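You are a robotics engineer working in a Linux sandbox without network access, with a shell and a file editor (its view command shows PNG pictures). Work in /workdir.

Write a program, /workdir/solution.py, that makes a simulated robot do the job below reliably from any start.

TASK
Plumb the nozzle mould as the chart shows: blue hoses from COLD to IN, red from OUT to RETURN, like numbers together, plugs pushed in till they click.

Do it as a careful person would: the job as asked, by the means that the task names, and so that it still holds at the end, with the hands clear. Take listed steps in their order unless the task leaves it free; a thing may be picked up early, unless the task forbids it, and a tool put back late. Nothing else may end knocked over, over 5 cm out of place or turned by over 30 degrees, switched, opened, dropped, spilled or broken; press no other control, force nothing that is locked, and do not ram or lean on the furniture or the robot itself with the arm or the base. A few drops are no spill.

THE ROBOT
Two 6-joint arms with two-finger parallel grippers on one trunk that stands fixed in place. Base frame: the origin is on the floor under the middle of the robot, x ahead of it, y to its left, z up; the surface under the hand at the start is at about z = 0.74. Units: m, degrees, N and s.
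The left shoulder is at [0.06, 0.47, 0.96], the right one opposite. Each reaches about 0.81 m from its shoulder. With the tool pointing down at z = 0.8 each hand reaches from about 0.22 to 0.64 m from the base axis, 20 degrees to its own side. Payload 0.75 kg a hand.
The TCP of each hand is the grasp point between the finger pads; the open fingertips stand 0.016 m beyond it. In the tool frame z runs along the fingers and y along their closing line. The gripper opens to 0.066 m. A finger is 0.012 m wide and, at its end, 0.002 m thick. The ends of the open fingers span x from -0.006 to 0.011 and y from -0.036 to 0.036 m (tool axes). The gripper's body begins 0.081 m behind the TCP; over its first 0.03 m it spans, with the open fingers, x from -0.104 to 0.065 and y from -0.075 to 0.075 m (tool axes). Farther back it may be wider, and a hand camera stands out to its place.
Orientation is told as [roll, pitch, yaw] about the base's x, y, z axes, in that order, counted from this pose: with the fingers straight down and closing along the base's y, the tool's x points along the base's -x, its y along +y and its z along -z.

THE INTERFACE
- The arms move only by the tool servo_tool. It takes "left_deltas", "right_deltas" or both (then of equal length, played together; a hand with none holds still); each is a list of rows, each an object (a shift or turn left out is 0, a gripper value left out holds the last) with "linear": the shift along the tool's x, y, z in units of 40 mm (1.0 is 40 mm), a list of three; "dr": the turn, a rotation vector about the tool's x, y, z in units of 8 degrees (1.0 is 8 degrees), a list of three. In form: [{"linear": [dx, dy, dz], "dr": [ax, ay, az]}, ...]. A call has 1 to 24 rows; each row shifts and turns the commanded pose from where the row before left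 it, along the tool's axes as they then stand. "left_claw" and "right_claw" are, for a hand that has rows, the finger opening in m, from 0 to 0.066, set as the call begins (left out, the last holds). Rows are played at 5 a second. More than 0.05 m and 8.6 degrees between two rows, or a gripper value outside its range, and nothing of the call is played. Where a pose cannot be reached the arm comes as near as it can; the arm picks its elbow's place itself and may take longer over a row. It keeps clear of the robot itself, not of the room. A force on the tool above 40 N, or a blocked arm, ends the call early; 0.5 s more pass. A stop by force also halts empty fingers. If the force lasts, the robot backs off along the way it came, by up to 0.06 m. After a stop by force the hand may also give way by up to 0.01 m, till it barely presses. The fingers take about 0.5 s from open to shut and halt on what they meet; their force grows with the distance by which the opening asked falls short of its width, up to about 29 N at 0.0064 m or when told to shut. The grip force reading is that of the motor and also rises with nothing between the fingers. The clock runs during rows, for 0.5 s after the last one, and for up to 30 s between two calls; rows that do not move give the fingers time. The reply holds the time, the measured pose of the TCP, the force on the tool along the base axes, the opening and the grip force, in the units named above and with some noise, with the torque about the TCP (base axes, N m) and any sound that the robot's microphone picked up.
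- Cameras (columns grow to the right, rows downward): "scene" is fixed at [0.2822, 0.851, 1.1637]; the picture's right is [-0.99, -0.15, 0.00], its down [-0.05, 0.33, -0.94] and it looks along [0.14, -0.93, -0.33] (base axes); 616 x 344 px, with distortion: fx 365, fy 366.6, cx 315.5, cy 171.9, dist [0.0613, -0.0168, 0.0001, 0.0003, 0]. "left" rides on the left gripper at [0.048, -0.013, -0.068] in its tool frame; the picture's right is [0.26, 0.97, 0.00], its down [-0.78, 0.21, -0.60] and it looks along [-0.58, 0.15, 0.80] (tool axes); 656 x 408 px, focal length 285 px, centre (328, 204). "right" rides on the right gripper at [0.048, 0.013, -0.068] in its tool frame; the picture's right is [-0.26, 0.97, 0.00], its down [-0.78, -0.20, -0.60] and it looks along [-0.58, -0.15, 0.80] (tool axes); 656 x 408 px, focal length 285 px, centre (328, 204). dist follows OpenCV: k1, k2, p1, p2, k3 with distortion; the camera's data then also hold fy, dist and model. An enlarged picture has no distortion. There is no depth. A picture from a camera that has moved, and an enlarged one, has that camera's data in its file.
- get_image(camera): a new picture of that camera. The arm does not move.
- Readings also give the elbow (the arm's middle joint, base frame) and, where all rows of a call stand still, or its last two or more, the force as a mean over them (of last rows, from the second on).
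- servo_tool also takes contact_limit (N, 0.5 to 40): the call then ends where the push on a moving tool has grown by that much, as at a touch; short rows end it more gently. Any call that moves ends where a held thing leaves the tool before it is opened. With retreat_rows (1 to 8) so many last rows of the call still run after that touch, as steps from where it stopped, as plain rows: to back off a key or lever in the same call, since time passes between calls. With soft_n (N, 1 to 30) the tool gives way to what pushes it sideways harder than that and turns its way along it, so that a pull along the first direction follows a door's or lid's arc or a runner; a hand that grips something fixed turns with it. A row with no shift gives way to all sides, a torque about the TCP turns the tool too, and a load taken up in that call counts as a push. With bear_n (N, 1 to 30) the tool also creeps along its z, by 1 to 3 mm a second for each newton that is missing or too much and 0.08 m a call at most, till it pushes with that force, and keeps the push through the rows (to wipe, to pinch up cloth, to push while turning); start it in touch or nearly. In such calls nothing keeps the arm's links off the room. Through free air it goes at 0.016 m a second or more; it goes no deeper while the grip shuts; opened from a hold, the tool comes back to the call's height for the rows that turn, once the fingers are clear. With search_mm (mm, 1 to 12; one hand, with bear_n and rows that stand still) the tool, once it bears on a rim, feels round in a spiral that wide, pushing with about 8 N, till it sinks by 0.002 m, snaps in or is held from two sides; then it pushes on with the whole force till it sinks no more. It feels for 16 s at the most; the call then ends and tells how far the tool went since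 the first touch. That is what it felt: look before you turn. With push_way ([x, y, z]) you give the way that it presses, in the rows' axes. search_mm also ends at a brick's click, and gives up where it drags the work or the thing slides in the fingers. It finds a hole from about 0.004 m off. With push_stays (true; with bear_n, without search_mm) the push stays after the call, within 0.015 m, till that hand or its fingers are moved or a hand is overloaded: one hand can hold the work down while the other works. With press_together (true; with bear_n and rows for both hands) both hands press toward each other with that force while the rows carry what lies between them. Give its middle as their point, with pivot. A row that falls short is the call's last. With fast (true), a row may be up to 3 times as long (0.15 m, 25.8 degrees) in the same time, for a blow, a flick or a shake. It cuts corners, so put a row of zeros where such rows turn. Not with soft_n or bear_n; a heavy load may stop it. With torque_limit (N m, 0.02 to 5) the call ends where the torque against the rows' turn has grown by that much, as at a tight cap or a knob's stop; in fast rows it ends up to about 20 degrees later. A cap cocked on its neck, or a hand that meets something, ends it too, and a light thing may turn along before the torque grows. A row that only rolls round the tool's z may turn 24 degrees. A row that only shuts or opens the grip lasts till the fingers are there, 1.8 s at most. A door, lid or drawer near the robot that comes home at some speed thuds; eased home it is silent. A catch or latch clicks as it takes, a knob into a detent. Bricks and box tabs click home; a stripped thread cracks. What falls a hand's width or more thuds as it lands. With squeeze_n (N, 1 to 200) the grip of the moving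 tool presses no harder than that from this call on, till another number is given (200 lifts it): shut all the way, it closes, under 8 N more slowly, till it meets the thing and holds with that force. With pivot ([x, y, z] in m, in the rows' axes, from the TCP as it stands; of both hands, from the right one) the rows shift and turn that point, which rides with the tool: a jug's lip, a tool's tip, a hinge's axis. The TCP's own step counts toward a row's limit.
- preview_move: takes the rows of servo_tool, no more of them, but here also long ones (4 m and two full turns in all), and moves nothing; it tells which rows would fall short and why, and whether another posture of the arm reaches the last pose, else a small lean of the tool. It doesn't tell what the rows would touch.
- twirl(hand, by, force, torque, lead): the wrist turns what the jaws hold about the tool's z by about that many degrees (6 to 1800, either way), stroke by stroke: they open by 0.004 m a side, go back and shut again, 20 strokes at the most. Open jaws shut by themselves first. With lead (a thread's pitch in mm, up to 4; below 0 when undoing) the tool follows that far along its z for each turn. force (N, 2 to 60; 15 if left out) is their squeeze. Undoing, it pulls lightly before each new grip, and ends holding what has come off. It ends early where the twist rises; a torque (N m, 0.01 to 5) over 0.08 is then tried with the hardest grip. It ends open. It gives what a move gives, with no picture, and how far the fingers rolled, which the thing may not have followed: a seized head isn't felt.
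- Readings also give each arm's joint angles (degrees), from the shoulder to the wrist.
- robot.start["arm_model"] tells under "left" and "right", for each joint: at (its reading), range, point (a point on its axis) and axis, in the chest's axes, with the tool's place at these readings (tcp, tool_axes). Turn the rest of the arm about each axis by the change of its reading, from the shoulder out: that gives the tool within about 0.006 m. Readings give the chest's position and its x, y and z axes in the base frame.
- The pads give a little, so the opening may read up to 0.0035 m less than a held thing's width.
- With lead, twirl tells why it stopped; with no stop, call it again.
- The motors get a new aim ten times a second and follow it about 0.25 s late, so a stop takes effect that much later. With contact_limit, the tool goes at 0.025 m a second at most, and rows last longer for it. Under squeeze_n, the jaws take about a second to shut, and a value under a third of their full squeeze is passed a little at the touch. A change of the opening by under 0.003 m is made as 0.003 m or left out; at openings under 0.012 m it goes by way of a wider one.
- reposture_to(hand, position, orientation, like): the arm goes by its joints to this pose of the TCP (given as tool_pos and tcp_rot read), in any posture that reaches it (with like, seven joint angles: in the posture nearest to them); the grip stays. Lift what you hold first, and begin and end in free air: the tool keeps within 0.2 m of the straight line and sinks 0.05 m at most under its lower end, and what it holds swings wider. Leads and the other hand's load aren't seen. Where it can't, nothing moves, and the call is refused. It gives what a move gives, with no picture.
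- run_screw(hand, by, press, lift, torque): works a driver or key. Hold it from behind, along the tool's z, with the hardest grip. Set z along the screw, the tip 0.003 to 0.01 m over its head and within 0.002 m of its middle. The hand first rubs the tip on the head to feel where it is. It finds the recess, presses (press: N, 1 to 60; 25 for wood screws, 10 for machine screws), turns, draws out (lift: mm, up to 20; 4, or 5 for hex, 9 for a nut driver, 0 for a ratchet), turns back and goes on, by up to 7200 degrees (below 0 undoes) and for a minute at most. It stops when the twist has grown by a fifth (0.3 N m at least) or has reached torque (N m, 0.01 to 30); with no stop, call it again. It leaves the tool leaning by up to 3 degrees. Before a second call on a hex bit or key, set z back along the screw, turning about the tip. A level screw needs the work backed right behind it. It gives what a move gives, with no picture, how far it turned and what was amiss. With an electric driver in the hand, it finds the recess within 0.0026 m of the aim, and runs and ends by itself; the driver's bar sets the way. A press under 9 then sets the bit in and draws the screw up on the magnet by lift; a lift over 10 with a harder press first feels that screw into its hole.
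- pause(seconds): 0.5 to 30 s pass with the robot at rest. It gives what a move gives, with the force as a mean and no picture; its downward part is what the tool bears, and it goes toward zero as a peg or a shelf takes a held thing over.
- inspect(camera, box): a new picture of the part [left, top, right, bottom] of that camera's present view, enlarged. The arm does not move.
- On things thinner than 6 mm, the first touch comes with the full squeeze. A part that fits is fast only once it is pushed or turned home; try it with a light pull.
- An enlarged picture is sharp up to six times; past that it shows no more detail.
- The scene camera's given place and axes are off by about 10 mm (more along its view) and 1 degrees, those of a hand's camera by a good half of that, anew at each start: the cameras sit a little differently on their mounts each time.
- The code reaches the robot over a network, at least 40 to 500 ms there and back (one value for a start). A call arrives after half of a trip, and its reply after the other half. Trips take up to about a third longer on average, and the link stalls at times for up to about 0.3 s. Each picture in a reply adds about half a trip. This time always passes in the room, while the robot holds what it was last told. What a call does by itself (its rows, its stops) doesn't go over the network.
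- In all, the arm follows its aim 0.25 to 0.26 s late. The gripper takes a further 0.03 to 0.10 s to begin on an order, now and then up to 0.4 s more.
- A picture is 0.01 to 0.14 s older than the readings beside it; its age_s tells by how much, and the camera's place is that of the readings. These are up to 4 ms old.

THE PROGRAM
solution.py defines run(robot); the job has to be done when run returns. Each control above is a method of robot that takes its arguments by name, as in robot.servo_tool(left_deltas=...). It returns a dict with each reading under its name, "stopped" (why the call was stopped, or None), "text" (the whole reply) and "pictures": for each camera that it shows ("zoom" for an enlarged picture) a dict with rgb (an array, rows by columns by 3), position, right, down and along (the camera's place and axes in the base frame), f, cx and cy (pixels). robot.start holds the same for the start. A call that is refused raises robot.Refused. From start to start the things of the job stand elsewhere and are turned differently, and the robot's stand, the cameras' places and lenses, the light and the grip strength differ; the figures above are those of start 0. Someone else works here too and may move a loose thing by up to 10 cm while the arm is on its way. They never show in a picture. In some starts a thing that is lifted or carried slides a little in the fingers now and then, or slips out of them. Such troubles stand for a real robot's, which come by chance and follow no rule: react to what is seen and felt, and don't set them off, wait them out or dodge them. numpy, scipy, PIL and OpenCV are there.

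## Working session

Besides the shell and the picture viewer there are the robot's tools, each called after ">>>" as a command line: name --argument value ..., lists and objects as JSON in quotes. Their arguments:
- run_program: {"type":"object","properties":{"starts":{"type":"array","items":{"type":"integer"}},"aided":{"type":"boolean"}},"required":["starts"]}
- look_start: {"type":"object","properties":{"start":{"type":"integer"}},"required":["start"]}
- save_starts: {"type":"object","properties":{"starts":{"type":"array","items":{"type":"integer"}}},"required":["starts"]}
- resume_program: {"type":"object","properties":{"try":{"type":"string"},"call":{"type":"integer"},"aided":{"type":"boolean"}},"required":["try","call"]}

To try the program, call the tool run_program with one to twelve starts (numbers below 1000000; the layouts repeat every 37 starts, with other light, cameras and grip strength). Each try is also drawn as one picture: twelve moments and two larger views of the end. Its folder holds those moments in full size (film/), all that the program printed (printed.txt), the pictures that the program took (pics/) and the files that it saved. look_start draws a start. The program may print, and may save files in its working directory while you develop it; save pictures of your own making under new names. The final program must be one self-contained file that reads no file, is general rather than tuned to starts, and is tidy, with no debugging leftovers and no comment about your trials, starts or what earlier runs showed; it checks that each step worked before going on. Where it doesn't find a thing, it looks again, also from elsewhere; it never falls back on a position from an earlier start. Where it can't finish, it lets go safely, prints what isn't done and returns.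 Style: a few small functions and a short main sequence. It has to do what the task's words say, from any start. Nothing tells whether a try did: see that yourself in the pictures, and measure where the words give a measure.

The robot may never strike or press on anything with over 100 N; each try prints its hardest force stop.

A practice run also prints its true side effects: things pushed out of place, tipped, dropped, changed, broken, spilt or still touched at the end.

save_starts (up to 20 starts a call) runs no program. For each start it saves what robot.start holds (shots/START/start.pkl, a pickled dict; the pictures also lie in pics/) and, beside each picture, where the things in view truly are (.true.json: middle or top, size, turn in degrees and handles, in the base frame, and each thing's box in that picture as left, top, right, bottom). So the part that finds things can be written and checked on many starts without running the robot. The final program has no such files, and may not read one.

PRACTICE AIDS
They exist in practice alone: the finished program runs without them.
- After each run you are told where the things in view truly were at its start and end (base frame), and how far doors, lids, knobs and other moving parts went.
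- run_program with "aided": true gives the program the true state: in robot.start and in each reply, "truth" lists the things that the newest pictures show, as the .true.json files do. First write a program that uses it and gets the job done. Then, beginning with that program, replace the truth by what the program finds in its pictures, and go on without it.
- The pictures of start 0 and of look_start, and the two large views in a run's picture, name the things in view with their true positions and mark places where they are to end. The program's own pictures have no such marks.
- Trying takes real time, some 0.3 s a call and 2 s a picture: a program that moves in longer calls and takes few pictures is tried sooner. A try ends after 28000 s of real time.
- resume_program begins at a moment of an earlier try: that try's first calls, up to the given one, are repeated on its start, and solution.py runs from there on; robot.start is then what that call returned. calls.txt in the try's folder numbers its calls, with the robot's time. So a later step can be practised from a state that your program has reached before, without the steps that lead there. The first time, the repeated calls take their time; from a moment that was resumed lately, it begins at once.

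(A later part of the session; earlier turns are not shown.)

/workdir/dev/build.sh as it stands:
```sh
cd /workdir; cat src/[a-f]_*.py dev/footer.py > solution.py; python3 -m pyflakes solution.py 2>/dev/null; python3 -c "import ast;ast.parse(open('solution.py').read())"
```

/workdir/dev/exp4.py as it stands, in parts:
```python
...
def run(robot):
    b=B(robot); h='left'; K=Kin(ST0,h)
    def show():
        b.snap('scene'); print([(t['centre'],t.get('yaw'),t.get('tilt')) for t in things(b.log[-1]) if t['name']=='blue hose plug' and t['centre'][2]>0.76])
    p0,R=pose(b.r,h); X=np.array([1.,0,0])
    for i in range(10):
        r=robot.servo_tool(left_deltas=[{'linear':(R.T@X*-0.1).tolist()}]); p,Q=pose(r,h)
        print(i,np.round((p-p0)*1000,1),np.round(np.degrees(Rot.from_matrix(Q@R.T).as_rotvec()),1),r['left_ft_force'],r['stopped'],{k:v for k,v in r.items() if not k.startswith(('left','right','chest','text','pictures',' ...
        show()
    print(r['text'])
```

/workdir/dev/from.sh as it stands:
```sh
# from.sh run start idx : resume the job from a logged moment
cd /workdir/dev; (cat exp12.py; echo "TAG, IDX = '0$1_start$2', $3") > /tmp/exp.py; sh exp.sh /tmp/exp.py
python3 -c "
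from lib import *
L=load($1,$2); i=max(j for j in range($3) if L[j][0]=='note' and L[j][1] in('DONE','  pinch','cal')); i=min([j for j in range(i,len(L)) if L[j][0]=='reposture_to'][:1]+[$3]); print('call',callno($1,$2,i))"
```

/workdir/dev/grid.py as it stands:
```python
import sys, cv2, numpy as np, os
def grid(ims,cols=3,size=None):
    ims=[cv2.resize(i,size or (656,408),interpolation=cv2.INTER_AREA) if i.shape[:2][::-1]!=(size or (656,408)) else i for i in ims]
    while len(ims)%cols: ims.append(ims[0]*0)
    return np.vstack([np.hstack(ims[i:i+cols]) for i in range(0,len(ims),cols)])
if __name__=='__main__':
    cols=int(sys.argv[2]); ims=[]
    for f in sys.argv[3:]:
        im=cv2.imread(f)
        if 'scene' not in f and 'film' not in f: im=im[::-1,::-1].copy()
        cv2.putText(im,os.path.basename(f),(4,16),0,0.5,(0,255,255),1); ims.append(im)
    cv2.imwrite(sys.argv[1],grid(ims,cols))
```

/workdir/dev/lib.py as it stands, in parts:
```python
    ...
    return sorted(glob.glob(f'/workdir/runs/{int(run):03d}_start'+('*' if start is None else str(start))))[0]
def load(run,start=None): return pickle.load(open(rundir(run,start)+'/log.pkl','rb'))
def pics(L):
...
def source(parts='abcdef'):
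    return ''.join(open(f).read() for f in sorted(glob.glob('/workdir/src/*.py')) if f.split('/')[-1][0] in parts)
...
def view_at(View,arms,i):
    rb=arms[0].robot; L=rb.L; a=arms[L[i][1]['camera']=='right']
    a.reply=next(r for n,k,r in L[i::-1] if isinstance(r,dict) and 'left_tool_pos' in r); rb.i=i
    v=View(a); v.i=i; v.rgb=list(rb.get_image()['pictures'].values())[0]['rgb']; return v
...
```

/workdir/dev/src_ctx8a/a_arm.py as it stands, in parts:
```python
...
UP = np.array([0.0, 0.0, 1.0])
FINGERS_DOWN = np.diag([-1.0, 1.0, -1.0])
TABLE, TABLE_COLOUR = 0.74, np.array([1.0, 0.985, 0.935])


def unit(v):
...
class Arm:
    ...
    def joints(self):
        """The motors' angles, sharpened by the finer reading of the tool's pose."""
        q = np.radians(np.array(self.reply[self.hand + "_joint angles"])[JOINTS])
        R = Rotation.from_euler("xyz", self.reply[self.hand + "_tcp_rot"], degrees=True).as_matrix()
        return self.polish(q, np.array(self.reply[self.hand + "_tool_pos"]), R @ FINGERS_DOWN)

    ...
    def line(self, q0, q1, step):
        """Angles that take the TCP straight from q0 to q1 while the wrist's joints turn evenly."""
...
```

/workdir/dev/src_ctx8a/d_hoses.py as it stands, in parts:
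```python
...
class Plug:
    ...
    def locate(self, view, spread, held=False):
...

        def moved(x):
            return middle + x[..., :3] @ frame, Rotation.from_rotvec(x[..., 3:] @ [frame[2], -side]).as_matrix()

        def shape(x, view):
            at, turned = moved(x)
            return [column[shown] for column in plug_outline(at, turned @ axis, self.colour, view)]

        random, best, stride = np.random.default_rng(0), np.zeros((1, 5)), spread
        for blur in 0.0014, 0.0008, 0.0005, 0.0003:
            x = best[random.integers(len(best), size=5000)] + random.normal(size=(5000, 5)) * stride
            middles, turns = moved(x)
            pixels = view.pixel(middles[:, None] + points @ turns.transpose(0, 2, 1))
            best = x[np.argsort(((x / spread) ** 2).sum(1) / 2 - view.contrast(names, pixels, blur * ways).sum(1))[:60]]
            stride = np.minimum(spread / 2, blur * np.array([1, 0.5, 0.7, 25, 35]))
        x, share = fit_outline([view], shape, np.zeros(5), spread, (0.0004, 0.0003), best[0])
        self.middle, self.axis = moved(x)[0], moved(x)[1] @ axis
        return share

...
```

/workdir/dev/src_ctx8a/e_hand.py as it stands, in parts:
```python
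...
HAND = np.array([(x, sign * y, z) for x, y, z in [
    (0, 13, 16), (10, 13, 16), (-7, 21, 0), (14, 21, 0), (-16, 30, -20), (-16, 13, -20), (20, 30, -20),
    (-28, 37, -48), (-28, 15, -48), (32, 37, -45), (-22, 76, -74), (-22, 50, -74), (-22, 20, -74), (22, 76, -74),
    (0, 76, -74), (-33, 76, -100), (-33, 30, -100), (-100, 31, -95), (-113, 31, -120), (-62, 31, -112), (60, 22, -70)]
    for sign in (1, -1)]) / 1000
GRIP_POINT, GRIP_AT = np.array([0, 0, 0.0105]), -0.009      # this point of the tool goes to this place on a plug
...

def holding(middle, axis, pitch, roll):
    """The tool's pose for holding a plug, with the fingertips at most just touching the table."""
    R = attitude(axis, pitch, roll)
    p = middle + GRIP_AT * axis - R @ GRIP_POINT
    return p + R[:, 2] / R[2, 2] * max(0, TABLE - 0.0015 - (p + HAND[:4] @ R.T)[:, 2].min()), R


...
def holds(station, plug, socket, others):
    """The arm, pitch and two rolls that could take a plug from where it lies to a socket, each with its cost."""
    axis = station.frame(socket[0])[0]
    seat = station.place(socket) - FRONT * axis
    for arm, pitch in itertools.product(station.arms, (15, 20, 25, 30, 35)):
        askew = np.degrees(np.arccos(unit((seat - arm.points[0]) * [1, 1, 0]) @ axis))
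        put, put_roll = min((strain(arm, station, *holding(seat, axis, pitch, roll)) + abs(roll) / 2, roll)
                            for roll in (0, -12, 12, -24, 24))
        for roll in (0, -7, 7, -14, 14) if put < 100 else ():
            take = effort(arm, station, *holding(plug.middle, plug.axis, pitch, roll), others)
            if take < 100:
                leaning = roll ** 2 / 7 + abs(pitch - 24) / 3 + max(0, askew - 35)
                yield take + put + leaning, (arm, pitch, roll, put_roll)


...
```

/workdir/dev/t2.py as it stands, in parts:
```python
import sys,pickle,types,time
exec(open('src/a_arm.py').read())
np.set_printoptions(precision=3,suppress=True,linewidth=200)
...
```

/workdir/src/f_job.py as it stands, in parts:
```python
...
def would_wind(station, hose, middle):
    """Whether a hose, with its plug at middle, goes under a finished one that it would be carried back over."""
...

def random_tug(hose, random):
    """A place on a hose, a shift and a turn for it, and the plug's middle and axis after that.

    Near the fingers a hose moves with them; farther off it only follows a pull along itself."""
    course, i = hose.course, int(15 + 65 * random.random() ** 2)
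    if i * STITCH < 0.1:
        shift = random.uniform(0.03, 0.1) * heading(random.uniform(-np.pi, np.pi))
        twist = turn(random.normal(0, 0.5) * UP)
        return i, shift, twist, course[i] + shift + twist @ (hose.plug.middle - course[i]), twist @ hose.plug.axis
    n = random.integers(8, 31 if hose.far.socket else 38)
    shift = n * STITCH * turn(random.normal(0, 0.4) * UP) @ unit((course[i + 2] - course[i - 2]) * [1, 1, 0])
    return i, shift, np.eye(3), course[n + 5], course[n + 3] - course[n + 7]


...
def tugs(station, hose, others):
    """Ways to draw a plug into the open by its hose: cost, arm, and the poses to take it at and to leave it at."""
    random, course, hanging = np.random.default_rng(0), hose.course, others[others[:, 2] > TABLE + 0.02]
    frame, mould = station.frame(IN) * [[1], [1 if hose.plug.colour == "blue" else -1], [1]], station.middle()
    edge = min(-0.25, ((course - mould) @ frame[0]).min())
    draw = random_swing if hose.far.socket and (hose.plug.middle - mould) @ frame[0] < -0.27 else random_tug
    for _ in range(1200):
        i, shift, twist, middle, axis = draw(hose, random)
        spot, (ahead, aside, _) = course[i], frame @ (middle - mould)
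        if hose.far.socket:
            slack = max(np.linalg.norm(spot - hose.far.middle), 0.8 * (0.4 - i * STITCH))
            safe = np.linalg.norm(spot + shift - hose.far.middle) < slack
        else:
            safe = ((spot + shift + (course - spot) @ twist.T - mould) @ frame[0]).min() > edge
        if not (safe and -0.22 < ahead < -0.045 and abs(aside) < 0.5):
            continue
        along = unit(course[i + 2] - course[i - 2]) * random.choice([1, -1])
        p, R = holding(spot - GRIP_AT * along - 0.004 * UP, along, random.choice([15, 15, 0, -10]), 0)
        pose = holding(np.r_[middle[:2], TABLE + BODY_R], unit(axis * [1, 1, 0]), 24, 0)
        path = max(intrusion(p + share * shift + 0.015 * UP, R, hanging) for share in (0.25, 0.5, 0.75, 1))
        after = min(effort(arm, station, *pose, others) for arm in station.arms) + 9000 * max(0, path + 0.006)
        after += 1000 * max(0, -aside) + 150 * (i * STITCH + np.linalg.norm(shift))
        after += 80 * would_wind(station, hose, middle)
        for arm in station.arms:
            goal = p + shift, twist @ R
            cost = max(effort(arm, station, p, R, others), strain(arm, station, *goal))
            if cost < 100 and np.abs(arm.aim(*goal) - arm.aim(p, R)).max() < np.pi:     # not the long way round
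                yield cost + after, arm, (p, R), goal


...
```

```bash
cd /workdir; python3 - <<'E'
def sub(f,*pairs):
    s=open(f).read()
    for a,b in pairs:
        assert a in s,(f,a)
        s=s.replace(a,b)
    open(f,'w').write(s)
sub('src/a_arm.py',("TABLE, TABLE_COLOUR = 0.74, np.array([1.0, 0.985, 0.935])\n","TABLE, TABLE_COLOUR = 0.74, np.array([1.0, 0.985, 0.935])\nRANDOM = np.random.default_rng(0)\n"))
sub('src/d_hoses.py',("random, best, stride = np.random.default_rng(0), np.zeros((1, 5)), spread","best, stride = np.zeros((1, 5)), spread"),
  ("best[random.integers(len(best), size=5000)] + random.normal(","best[RANDOM.integers(len(best), size=5000)] + RANDOM.normal("))
sub('src/f_job.py',("(hose, random)","(hose)"),("random, course, hanging = np.random.default_rng(0), hose.course,","course, hanging = hose.course,"))
import re
s=open('src/f_job.py').read(); s=re.sub(r'\brandom\.(?=[a-z]+\()','RANDOM.',s); open('src/f_job.py','w').write(s)
E
grep -n -i "random" src/*.py | cut -c1-170; sh dev/from.sh 44 84 445
```

```text
src/a_arm.py:22:RANDOM = np.random.default_rng(0)
src/d_hoses.py:73:            x = best[RANDOM.integers(len(best), size=5000)] + RANDOM.normal(size=(5000, 5)) * stride
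src/f_job.py:51:def random_tug(hose):
src/f_job.py:55:    course, i = hose.course, int(15 + 65 * RANDOM.random() ** 2)
src/f_job.py:57:        shift = RANDOM.uniform(0.03, 0.1) * heading(RANDOM.uniform(-np.pi, np.pi))
src/f_job.py:58:        twist = turn(RANDOM.normal(0, 0.5) * UP)
src/f_job.py:60:    n = RANDOM.integers(8, 31 if hose.far.socket else 38)
src/f_job.py:61:    shift = n * STITCH * turn(RANDOM.normal(0, 0.4) * UP) @ unit((course[i + 2] - course[i - 2]) * [1, 1, 0])
src/f_job.py:65:def random_swing(hose):
src/f_job.py:66:    """Like random_tug, for a hose that points from its socket over the table's edge: bends it into an even arc."""
src/f_job.py:67:    course, i, bend = hose.course, RANDOM.integers(30, 40), RANDOM.choice([1, -1]) * RANDOM.uniform(6.5, 8)
src/f_job.py:79:    draw = random_swing if hose.far.socket and (hose.plug.middle - mould) @ frame[0] < -0.27 else random_tug
src/f_job.py:90:        along = unit(course[i + 2] - course[i - 2]) * RANDOM.choice([1, -1])
src/f_job.py:91:        p, R = holding(spot - GRIP_AT * along - 0.004 * UP, along, RANDOM.choice([15, 15, 0, -10]), 0)
call 319
```

>>> resume_program --try "044_start84" --call 319

```text
start 84: the program ran to its end; ended at 1385 s after 430 calls; force stops 0; side effects: none; picture: runs/045_start84/film.png
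truly, at the start (base frame, m): blue hose middle [0.246, -0.027, 0.743]; blue hose plug middle [0.292, 0.155, 0.748], turned -43.0 degrees; blue hose plug middle [0.329, -0.194, 0.748], turned -125.0 degrees; blue hose middle [0.394, 0.118, 0.748]; blue hose plug middle [0.415, 0.296, 0.748], turned -40.0 degrees; blue hose plug middle [0.518, -0.014, 0.748], turned -105.0 degrees; blue hose middle [0.415, 0.052, 0.745]; blue hose plug middle [0.453, 0.235, 0.748], turned -39.0 degrees; blue hose plug middle [0.512, -0.104, 0.748], turned -116.0 degrees; red hose middle [0.364, -0.442, 0.747]; red hose plug middle [0.462, -0.281, 0.748], turned -59.0 degrees; red hose plug middle [0.396, -0.625, 0.748], turned -141.0 degrees; red hose middle [0.258, -0.33, 0.744]; red hose plug middle [0.288, -0.15, 0.758], turned -42.0 degrees; red hose plug middle [0.366, -0.476, 0.748], turned -112.0 degrees; red hose middle [0.403, -0.312, 0.745]
truly, at the end (base frame, m): blue hose middle [0.453, 0.076, 0.779]; blue hose plug middle [0.545, 0.2, 0.79], turned -90.0 degrees; blue hose plug middle [0.545, -0.048, 0.79], turned -89.0 degrees; blue hose middle [0.453, -0.014, 0.783]; blue hose plug middle [0.545, 0.11, 0.79], turned -91.0 degrees; blue hose plug middle [0.545, -0.138, 0.79], turned -90.0 degrees; blue hose middle [0.454, 0.031, 0.775]; blue hose plug middle [0.545, 0.155, 0.79], turned -90.0 degrees; blue hose plug middle [0.545, -0.093, 0.79], turned -90.0 degrees; red hose middle [0.453, -0.396, 0.779]; red hose plug middle [0.545, -0.273, 0.79], turned -89.0 degrees; red hose plug middle [0.545, -0.52, 0.79], turned -89.0 degrees; red hose middle [0.453, -0.307, 0.784]; red hose plug middle [0.545, -0.183, 0.79], turned -90.0 degrees; red hose plug middle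 [0.545, -0.43, 0.79], turned -89.0 degrees; red hose middle [0.454, -0.351, 0.776]
calls 606 real 446 cpu 112
```

```bash
cd /workdir/dev; python3 sumr.py 45; grep "TUG\|MOVE" ../runs/045_start84/notes.txt | cut -c1-110; echo; awk '$1>=696 && $1<=790' ../runs/044_start95/notes.txt | grep -v "plugs\|glide" | cut -c1-150 | head -40
```

```text
84 : 20 [227 02 e0 f  None3] 01 00 02 31 30 32
164 MOVE 28 [ 0.274 -0.14   0.748] (2, 0) right 20 14 0
227 MOVE 1 [0.378 0.153 0.748] (0, 2) left 25 0 0
264 MOVE 5 [0.442 0.212 0.748] (0, 1) left 25 0 0
321 MOVE 27 [0.264 0.191 0.748] (0, 0) left 25 7 0
382 MOVE 51 [0.382 0.161 0.748] (0, 2) left 25 0 0
440 MOVE 29 [ 0.498 -0.472  0.748] (3, 1) right 20 0 0
499 MOVE 41 [ 0.39  -0.435  0.748] (3, 0) right 20 -7 0
558 MOVE 3 [ 0.391 -0.566  0.748] (3, 2) right 20 0 0

696 MOVE 8 [ 0.453 -0.532  0.748] (3, 1) right 20 0 0
700 hover 1.0 [ 1.9 -0.3  0.2] [ 454.7 -532.1  748.1]
704   down [-1.  -0.6  0.2]
706   grip 14.4 32.6 [-7.9  1.  13.7]
710 look 0.92 [ 0.   0.4 -0.8] [ 0.  -0.4  0.1]
711 socket 1.0 [-0.2  0.7 -0. ]
712 strain 18 5
716   enter [ 1.1 -0.   0.1]
718   push 5 0 [1.9 0.1 0.7] [ 0.  -0.3] [-9.4, 1.8, 0.9]  
720   push 9 0 [2.2 0.  0.5] [ 0.1 -0.2] [-15.5, -0.2, 0.9]  
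722   push 12 0 [ 2.4  0.1 -0.3] [-0.1 -0.2] [-12.1, 0.0, 0.9]  
724   push 14 0 [ 2.4  0.2 -0.3] [ 0.1 -0.2] [-16.6, 1.0, 0.6]  
726   push 16 0 [ 2.4  0.1 -0.4] [ 0.  -0.2] [-12.2, 0.1, 0.3]  
728   push 18 0 [ 2.6  0.1 -0.5] [ 0.  -0.2] [-22.6, -0.1, 0.0]  
730   push 20 0 [ 2.7  0.2 -0.6] [ 0.1 -0.2] [-20.5, 0.9, -0.3]  
733 look 0.89 [-0.5 -0.4  0.9] [-0.4  0.3 -1.2]
734 seat [ 2.9 -0.3 -1.7]
738 look 0.9 [ 0.8 -0.1 -0.6] [ 0.5 -0.4  1.3]
739 socket 1.0 [ 0.  -0.3 -1.3]
740 strain 17 5
750   enter [ 2.1 -0.1 -0.2]
752   push 5 0 [ 3.1 -0.1 -0.3] [ 0.1 -0.1] [-9.1, 0.0, 2.2]  
754   push 9 0 [ 3.8 -0.2 -0.2] [ 0.3 -0.1] [-11.7, -0.3, 0.5]  
756   push 12 0 [ 4.1 -0.3  0. ] [ 0.  -0.1] [-17.5, 1.7, -1.0]  
758   push 14 0 [ 5.2  0.1 -0.2] [ 0. -0.] [-19.7, 1.3, -0.5]  
760   push 16 0 [ 7.5 -0.2 -0.1] [-0.1  0.2] [-17.1, -0.5, -3.4]  
762   push 18 0 [ 9.  -0.1 -0.1] [-0.1  0.1] [-23.5, 0.7, -2.6]  
764   push 20 0 [ 9.6 -0.1 -0.1] [-0.2 -0.1] [-21.8, 1.5, 0.6]  
766   push 21 0 [ 9.9 -0.1 -0.1] [-0.2 -0.1] [-26.8, 1.4, -0.6]  
768   push 22 0 [10.1 -0.1 -0.2] [ 0.  -0.1] [-28.9, 1.0, -0.5]  
770   push 23 0 [10.5 -0.2 -0.3] [ 0.1 -0.1] [-26.1, 0.1, -0.5]  
772   push 24 0 [10.6 -0.2 -0.2] [ 0.1 -0.1] [-32.2, -0.4, 0.0]  
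774   push 24 0 [11.  -0.3 -0.4] [ 0.1 -0.1] [-31.2, 1.0, 6.9]  
776   push 24 0 [14.7 -0.1  1.4] [-0.1  0.4] [-22.3, -0.6, -5.9] snap 
778 DONE home
```

```bash
cd /workdir/dev; awk '$1>=227 && $1<=250' ../runs/045_start84/notes.txt | grep -v "plugs\|glide" | cut -c1-150; python3 -c "
from lib import *
L=load(45,84)
print(''.join({'note':'n','preview_move':'p','servo_tool':'s','inspect':'i'}.get(n,'?') for n,k,r in L[:170]))
for i in range(20,50):
    if L[i][0]=='preview_move': print(i,len(L[i][1].get('right_deltas',[])),L[i][2].get('text','')[11:250])
"
```

```text
227 MOVE 1 [0.378 0.153 0.748] (0, 2) left 25 0 0
231 hover 0.91 [-0.3  0.3 -0.2] [378.1 153.6 747.7]
235   down [-1.1  0.7  1.1]
238   grip 14.6 32.4 [-7.5 -1.4 15.4]
242 look 0.94 [-1.1 -0.2 -5.1] [ -5.2  -0.4 -28.6]
243 socket 0.89 [-0.4  0.  -0. ]
244 strain -90 547
246 DONE None
??????nss?isisisisinnppppppppppppppppppssisisisisinnppppppppppppppppppppppssisisisisinnppppppppppppppppppppppssisisisisinnpppppppppppppppppppssisisisisinnppppppppppnssins
21 15 would fall short: row 11, 12, 13, 14, 15 (row 11: the arm would meet the robot's body; short by 0.008 m and 0.0 degrees; no clear posture reaches the last pose from here)
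22 24 would fall short: row 19, 20, 21, 22, 23, 24 (row 19: the arm would meet the robot's body; short by 0.017 m and 0.0 degrees; no clear posture reaches the last pose from here)
23 13 would fall short: row 10, 11, 12, 13 (row 10: the arm would meet the robot's body; short by 0.017 m and 0.0 degrees; no clear posture reaches the last pose from here)
24 13 would fall short: row 10, 11, 12, 13 (row 10: the arm would meet the robot's body; short by 0.015 m and 1.0 degrees; no clear posture reaches the last pose from here)
25 22 would fall short: row 19, 20, 21, 22 (row 19: the arm would meet the robot's body; short by 0.017 m and 0.0 degrees; no clear posture reaches the last pose from here; it does with the tool turned by [-6.0, 29.0, 2.0] degrees about the base
26 23 would fall short: row 20, 21, 22, 23 (row 20: the arm would meet the robot's body; short by 0.011 m and 0.0 degrees; no clear posture reaches the last pose from here; it does with the tool turned by [-5.0, 29.0, 5.0] degrees about the base
27 15 would fall short: row 11, 12, 13, 14, 15 (row 11: the arm would meet the robot's body; short by 0.012 m and 0.0 degrees; no clear posture reaches the last pose from here; it does with the tool turned by [-7.0, 28.0, 9.0] degrees about the 
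28 14 would fall short: row 11, 12, 13, 14 (row 11: the arm would meet the robot's body; short by 0.005 m and 0.0 degrees; no clear posture reaches the last pose from here; it does with the tool turned by [-6.0, 29.0, 7.0] degrees about the base
29 13 would fall short: row 12, 13 (row 12: the arm would meet the robot's body; short by 0.009 m and 1.0 degrees; no clear posture reaches the last pose from here; it does with the tool turned by [-23.0, 17.0, 8.0] degrees about the base axes)
30 14 would fall short: row 14 (row 14: the arm would meet the robot's body; short by 0.01 m and 1.0 degrees; no clear posture reaches the last pose from here; it does with the tool turned by [-12.0, 9.0, 4.0] degrees about the base axes)
31 24 would fall short: row 24 (row 24: the arm would meet the robot's body; short by 0.003 m and 0.0 degrees; no clear posture reaches the last pose from here; it does with the tool turned by [-12.0, 9.0, 4.0] degrees about the base axes)
32 15 would fall short: row 15 (row 15: the arm would meet the robot's body; short by 0.016 m and 1.0 degrees; no clear posture reaches the last pose from here; it does with the tool turned by [-2.0, 13.0, 8.0] degrees about the base axes)
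33 19 would fall short: row 16, 17, 18, 19 (row 16: the arm would meet the robot's body; short by 0.013 m and 0.0 degrees; no clear posture reaches the last pose from here; it does with the tool turned by [-12.0, 28.0, 0.0] degrees about the bas
34 19 would fall short: row 18, 19 (row 18: the arm would meet the robot's body; short by 0.022 m and 0.0 degrees; no clear posture reaches the last pose from here; it does with the tool turned by [-4.0, 14.0, -2.0] degrees about the base axes)
35 19 would fall short: row 17, 18, 19 (row 17: the arm would meet the robot's body; short by 0.028 m and 0.0 degrees; no clear posture reaches the last pose from here; it does with the tool turned by [-12.0, 27.0, -4.0] degrees about the base a
36 20 would fall short: row 20 (row 20: the arm would meet the robot's body; short by 0.011 m and 0.0 degrees; no clear posture reaches the last pose from here; it does with the tool turned by [-4.0, 14.0, -2.0] degrees about the base axes)
37 20 would fall short: row 20 (row 20: the arm would meet the robot's body; short by 0.009 m and 0.0 degrees; no clear posture reaches the last pose from here; it does with the tool turned by [-13.0, 8.0, -1.0] degrees about the base axes)
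38 17 would fall short: row 16, 17 (row 16: the arm would meet the robot's body; short by 0.054 m and 0.0 degrees; no clear posture reaches the last pose from here)
```

```bash
cd /workdir/dev; cat > q.py <<'E'
from lib import *
import re
from scipy.spatial.transform import Rotation as Ro
FD=np.diag([-1.,1,-1]); D=[]
for d in sorted(glob.glob('/workdir/runs/03[2-6]_start*')+glob.glob('/workdir/runs/04[1-5]_start*')):
    L=pickle.load(open(d+'/log.pkl','rb')); last=None
    for n,k,r in L:
        if n=='preview_move' and isinstance(r,dict):
            h='left' if 'left_deltas' in k else 'right'
            p,R=np.array(last[h+'_tool_pos']),Ro.from_euler('xyz',last[h+'_tcp_rot'],degrees=True).as_matrix()@FD
            t=r.get('text',''); bad=[]
            if 'short' in t:
                if 'body' not in t: continue
                bad=[int(x) for x in re.search(r'short: row ([\d, ]+)',t).group(1).replace(',',' ').split()]
            for j,row in enumerate(k[h+'_deltas'],1):
                p=p+R@np.array(row['linear'])*0.04; R=R@Ro.from_rotvec(np.radians(row['dr'])*8).as_matrix()
                if p[0]<0.36 and p[2]<0.9: D.append((d[-12:],h,p.copy(),R.copy(),j in bad))
        elif isinstance(r,dict) and 'left_tool_pos' in r: last=r
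pickle.dump(D,open('B.pkl','wb')); print(len(D),sum(x[4] for x in D))
import collections; print(collections.Counter((x[0],x[1]) for x in D if x[4]))
E
python3 q.py; python3 -c "
import pickle,numpy as np
s=pickle.load(open('/workdir/shots/0/start.pkl','rb')); print({k:v for k,v in s['arm_model']['right'].items() if k in('point','tcp','at')})"
```

```text
5877 1346
Counter({('/044_start84', 'right'): 503, ('/045_start84', 'right'): 279, ('/044_start81', 'right'): 59, ('/035_start33', 'left'): 49, ('/036_start50', 'right'): 48, ('/036_start47', 'right'): 47, ('/034_start33', 'left'): 46, ('044_start107', 'left'): 45, ('/036_start44', 'right'): 43, ('/033_start26', 'right'): 38, ('/032_start19', 'right'): 35, ('/035_start18', 'right'): 28, ('/034_start33', 'right'): 26, ('/035_start33', 'right'): 26, ('/042_start47', 'right'): 22, ('044_start107', 'right'): 21, ('/032_start18', 'right'): 13, ('/032_start20', 'right'): 3, ('/033_start22', 'left'): 3, ('/035_start22', 'left'): 3, ('/032_start20', 'left'): 2, ('/033_start26', 'left'): 2, ('s/034_start0', 'right'): 2, ('/035_start22', 'right'): 2, ('/033_start22', 'right'): 1})
{'at': [60.03, 10.73, 0.0, 72.31, -0.05, 97.84, 59.73], 'point': [[0.06, -0.47, -0.048], [0.06, -0.47, 0.0], [0.06, -0.47, 0.0], [0.1171, -0.3709, 0.2837], [0.2163, -0.1989, 0.3079], [0.2659, -0.1129, 0.32], [0.2651, -0.1144, 0.2153]], 'tcp': [0.2646, -0.1157, 0.1203]}
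```

```bash
cd /workdir/dev; cat > q.py <<'E'
from lib import *
ns={}; exec(source('a'),ns); exec(open('../src/e_hand.py').read().split('def holding')[0],ns); HAND=ns['HAND']
D=pickle.load(open('B.pkl','rb')); bad=np.array([x[4] for x in D])
P=np.array([x[2] for x in D]); R=np.array([x[3] for x in D]); sg=np.array([1 if x[1]=='left' else -1 for x in D])
W={'wrist':[0,0,-0.2],'mid':[0,0,-0.13],'motor':[-0.1,0,-0.11],'cam':[0.07,0,-0.09],'tcp':[0,0,0]}
import itertools
im=np.full((400,400*len(W),3),255,np.uint8)
for k,(n,w) in enumerate(W.items()):
    Q=P+R@np.array(w)
    for q,b,s in sorted(zip(Q,bad,sg),key=lambda t:-t[1]): cv2.circle(im,(int(k*400+s*q[1]*600+20),int(400-q[0]*1000)),2 if b else 1,(0,0,255) if b else (0,140,0),-1)
    cv2.putText(im,n,(k*400+10,20),0,.6,(0,0,0))
    for y in (0,.1,.2,.3,.4,.5): cv2.line(im,(int(k*400+y*600+20),390),(int(k*400+y*600+20),400),(0,0,0))
for x in (.1,.2,.3): cv2.line(im,(0,int(400-x*1000)),(2000,int(400-x*1000)),(200,200,200))
cv2.imwrite('../view/a.png',im)
E
python3 q.py
```

```text
Traceback (most recent call last):
  File "/workdir/dev/q.py", line 10, in <module>
    for q,b,s in sorted(zip(Q,bad,sg),key=lambda t:-t[1]): cv2.circle(im,(int(k*400+s*q[1]*600+20),int(400-q[0]*1000)),2 if b else 1,(0,0,255) if b else (0,140,0),-1)
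                 ~~~~~~^^^^^^^^^^^^^^^^^^^^^^^^^^^^^^^^^^
  File "/workdir/dev/q.py", line 10, in <lambda>
    for q,b,s in sorted(zip(Q,bad,sg),key=lambda t:-t[1]): cv2.circle(im,(int(k*400+s*q[1]*600+20),int(400-q[0]*1000)),2 if b else 1,(0,0,255) if b else (0,140,0),-1)
                                                   ^^^^^
TypeError: The numpy boolean negative, the `-` operator, is not supported, use the `~` operator or the logical_not function instead.
```

View /workdir/view/a.png

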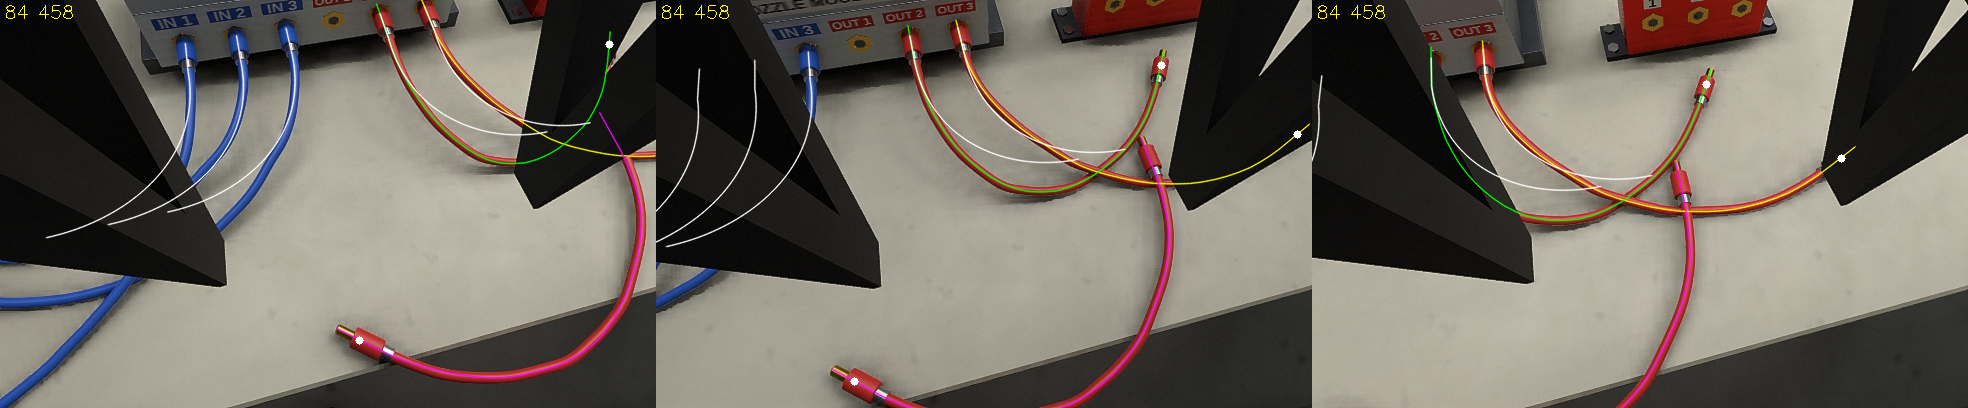

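```bash
cd /workdir/dev; sed -i 's/key=lambda t:-t\[1\]/key=lambda t:-int(t[1])/' q.py; python3 q.py
```

```text
(no output)
```

View /workdir/view/a.png

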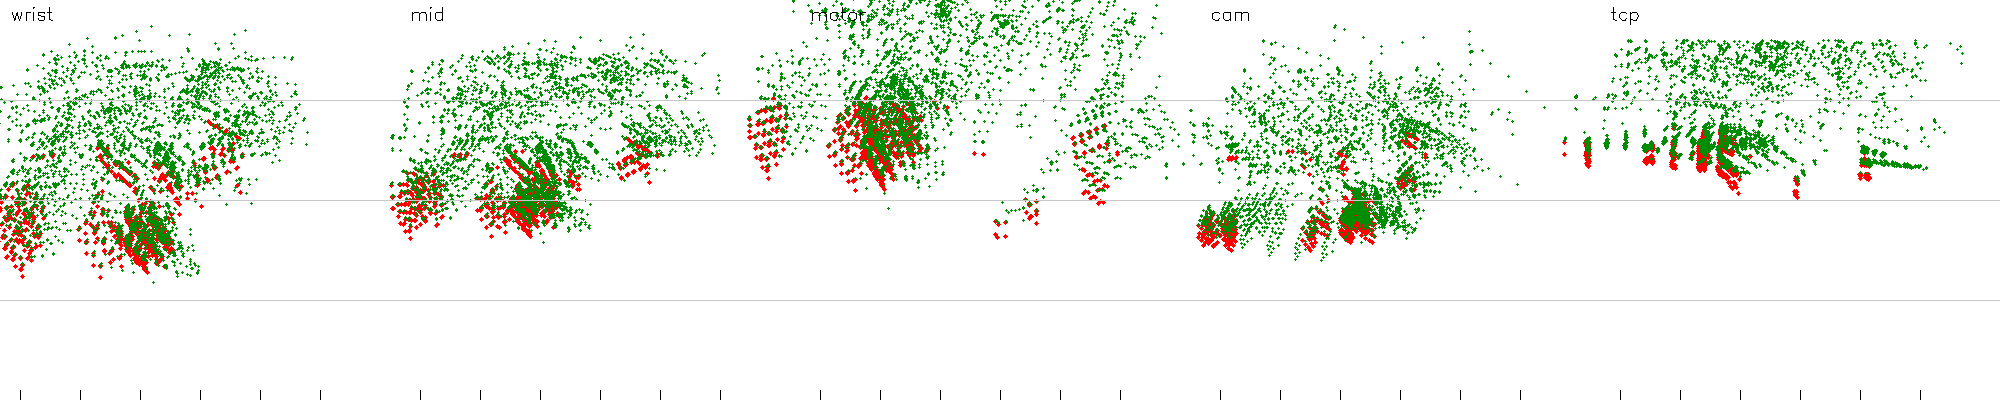

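```bash
cd /workdir/dev; cat > q.py <<'E'
from lib import *
import itertools
D=pickle.load(open('B.pkl','rb')); bad=np.array([x[4] for x in D])
P=np.array([x[2] for x in D]); R=np.array([x[3] for x in D])
res=[]
for tx,t in itertools.product((-0.04,-0.02,0,0.02,0.04),np.arange(0,0.2,0.02)):
    Q=P+R@np.array([tx,0,-t])
    for x0,z0 in itertools.product(np.arange(0.05,0.26,0.02),np.arange(0.66,0.96,0.02)):
        d=np.hypot((Q[:,0]-x0).clip(0),(Q[:,2]-z0).clip(0)); o=np.argsort(d); err=np.cumsum(~bad[o])+bad.sum()-np.cumsum(bad[o]); k=err.argmin()
        res.append((err[k],tx,round(t,2),round(x0,2),round(z0,2),round(d[o][k],3)))
for r in sorted(res)[:8]: print(r)
print(len(bad),bad.sum())
E
python3 q.py
```

```text
(np.int64(102), -0.02, np.float64(0.08), np.float64(0.09), np.float64(0.8), np.float64(0.163))
(np.int64(103), -0.02, np.float64(0.08), np.float64(0.05), np.float64(0.78), np.float64(0.207))
(np.int64(114), -0.02, np.float64(0.08), np.float64(0.07), np.float64(0.78), np.float64(0.191))
(np.int64(116), -0.02, np.float64(0.08), np.float64(0.13), np.float64(0.82), np.float64(0.12))
(np.int64(117), -0.02, np.float64(0.08), np.float64(0.11), np.float64(0.8), np.float64(0.147))
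(np.int64(118), -0.02, np.float64(0.1), np.float64(0.05), np.float64(0.78), np.float64(0.21))
(np.int64(118), -0.02, np.float64(0.1), np.float64(0.07), np.float64(0.78), np.float64(0.193))
(np.int64(118), -0.02, np.float64(0.1), np.float64(0.09), np.float64(0.8), np.float64(0.166))
5877 1346
```

```bash
cd /workdir; python3 - <<'E'
def sub(f,*pairs):
    s=open(f).read()
    for a,b in pairs:
        assert a in s,(f,a)
        s=s.replace(a,b)
    open(f,'w').write(s)
sub('src/e_hand.py',("for roll in (0, -7, 7, -14, 14) if put","for roll in range(-21, 22, 7) if put"))
sub('src/f_job.py',("""        p, R = holding(spot - GRIP_AT * along - 0.004 * UP, along, RANDOM.choice([15, 15, 0, -10]), 0)
""","""        pitch, roll = RANDOM.choice([15, 15, 0, -10]), RANDOM.choice([0, 0, -14, 14])
        p, R = holding(spot - GRIP_AT * along - 0.004 * UP, along, pitch, roll)
"""),("after += 80 * would_wind(station, hose, middle)","after += abs(roll) + 80 * would_wind(station, hose, middle)"),("range(1200)","range(1500)"))
E
sh dev/from.sh 44 84 445
```

```text
call 319
```

>>> resume_program --try "044_start84" --call 319

```text
start 84: the program ran to its end; ended at 1209 s after 288 calls; force stops 0; side effects: none; picture: runs/046_start84/film.png
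truly, at the start (base frame, m): blue hose middle [0.246, -0.027, 0.743]; blue hose plug middle [0.292, 0.155, 0.748], turned -43.0 degrees; blue hose plug middle [0.329, -0.194, 0.748], turned -125.0 degrees; blue hose middle [0.394, 0.118, 0.748]; blue hose plug middle [0.415, 0.296, 0.748], turned -40.0 degrees; blue hose plug middle [0.518, -0.014, 0.748], turned -105.0 degrees; blue hose middle [0.415, 0.052, 0.745]; blue hose plug middle [0.453, 0.235, 0.748], turned -39.0 degrees; blue hose plug middle [0.512, -0.104, 0.748], turned -116.0 degrees; red hose middle [0.364, -0.442, 0.747]; red hose plug middle [0.462, -0.281, 0.748], turned -59.0 degrees; red hose plug middle [0.396, -0.625, 0.748], turned -141.0 degrees; red hose middle [0.258, -0.33, 0.744]; red hose plug middle [0.288, -0.15, 0.758], turned -42.0 degrees; red hose plug middle [0.366, -0.476, 0.748], turned -112.0 degrees; red hose middle [0.403, -0.312, 0.745]
truly, at the end (base frame, m): blue hose middle [0.453, 0.075, 0.783]; blue hose plug middle [0.544, 0.2, 0.79], turned -90.0 degrees; blue hose plug middle [0.545, -0.048, 0.79], turned -89.0 degrees; blue hose middle [0.454, -0.014, 0.778]; blue hose plug middle [0.545, 0.11, 0.79], turned -90.0 degrees; blue hose plug middle [0.545, -0.138, 0.79], turned -90.0 degrees; blue hose middle [0.454, 0.031, 0.774]; blue hose plug middle [0.545, 0.155, 0.79], turned -90.0 degrees; blue hose plug middle [0.545, -0.093, 0.79], turned -90.0 degrees; red hose middle [0.453, -0.396, 0.781]; red hose plug middle [0.545, -0.273, 0.79], turned -89.0 degrees; red hose plug middle [0.545, -0.52, 0.79], turned -90.0 degrees; red hose middle [0.452, -0.307, 0.784]; red hose plug middle [0.545, -0.183, 0.79], turned -89.0 degrees; red hose plug middle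 [0.545, -0.43, 0.79], turned -90.0 degrees; red hose middle [0.454, -0.351, 0.777]
calls 448 real 335 cpu 62
```

```bash
cd /workdir/dev; python3 sumr.py 46; grep -v "plugs\|glide\|push" ../runs/046_start84/notes.txt | cut -c1-110 | sed -n 5,16p; grep -h " look " ../runs/04[46]_start*/notes.txt | python3 -c "
import sys,re,numpy as np
v=[float(re.findall(r'-?\d+\.?\d*',l.split('[')[2])[2]) for l in sys.stdin]
print(np.histogram(v,[-60,-25,-20,-15,-10,-5,5,10,20,60]))"
```

```text
84 : 20 01 02 00 31 30 32
19 scan red 6 [(91, [(0, 4), (1, 2), (3, 5)]), (354, [(0, 4), (1, 1), (2, 2), (3, 5)])]
38 MOVE 35 [ 0.273 -0.14   0.748] (2, 0) right 25 21 0
42 hover 0.99 [-0.1  1.1 -0.2] [ 273.2 -138.5  747.6]
48   down [ 0.6 -1.5  2.2]
51   grip 14.4 33.1 [-7.   1.3 21.7]
55 look 0.85 [-0.2 -0.1 -1. ] [-0.   0.1 -0.1]
56 socket 1.0 [-0.1  0.2 -0.1]
57 strain 29 0
61   enter [ 1.7 -0.  -0.1]
79 DONE home
96 scan blue 6 [(110, [(0, 5), (1, 4), (2, 3)]), (307, [(0, 3), (1, 4), (2, 5)])]
99 MOVE 5 [0.442 0.213 0.748] (0, 1) left 25 0 0
(array([  0,   2,   1,   0,   1, 105,   0,   0,   0]), array([-60, -25, -20, -15, -10,  -5,   5,  10,  20,  60]))
```

```bash
cd /workdir; sh dev/build.sh; rm -rf dev/src_ctx8a; cp -r src dev/src_ctx8a
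```

```text
(no output)
```

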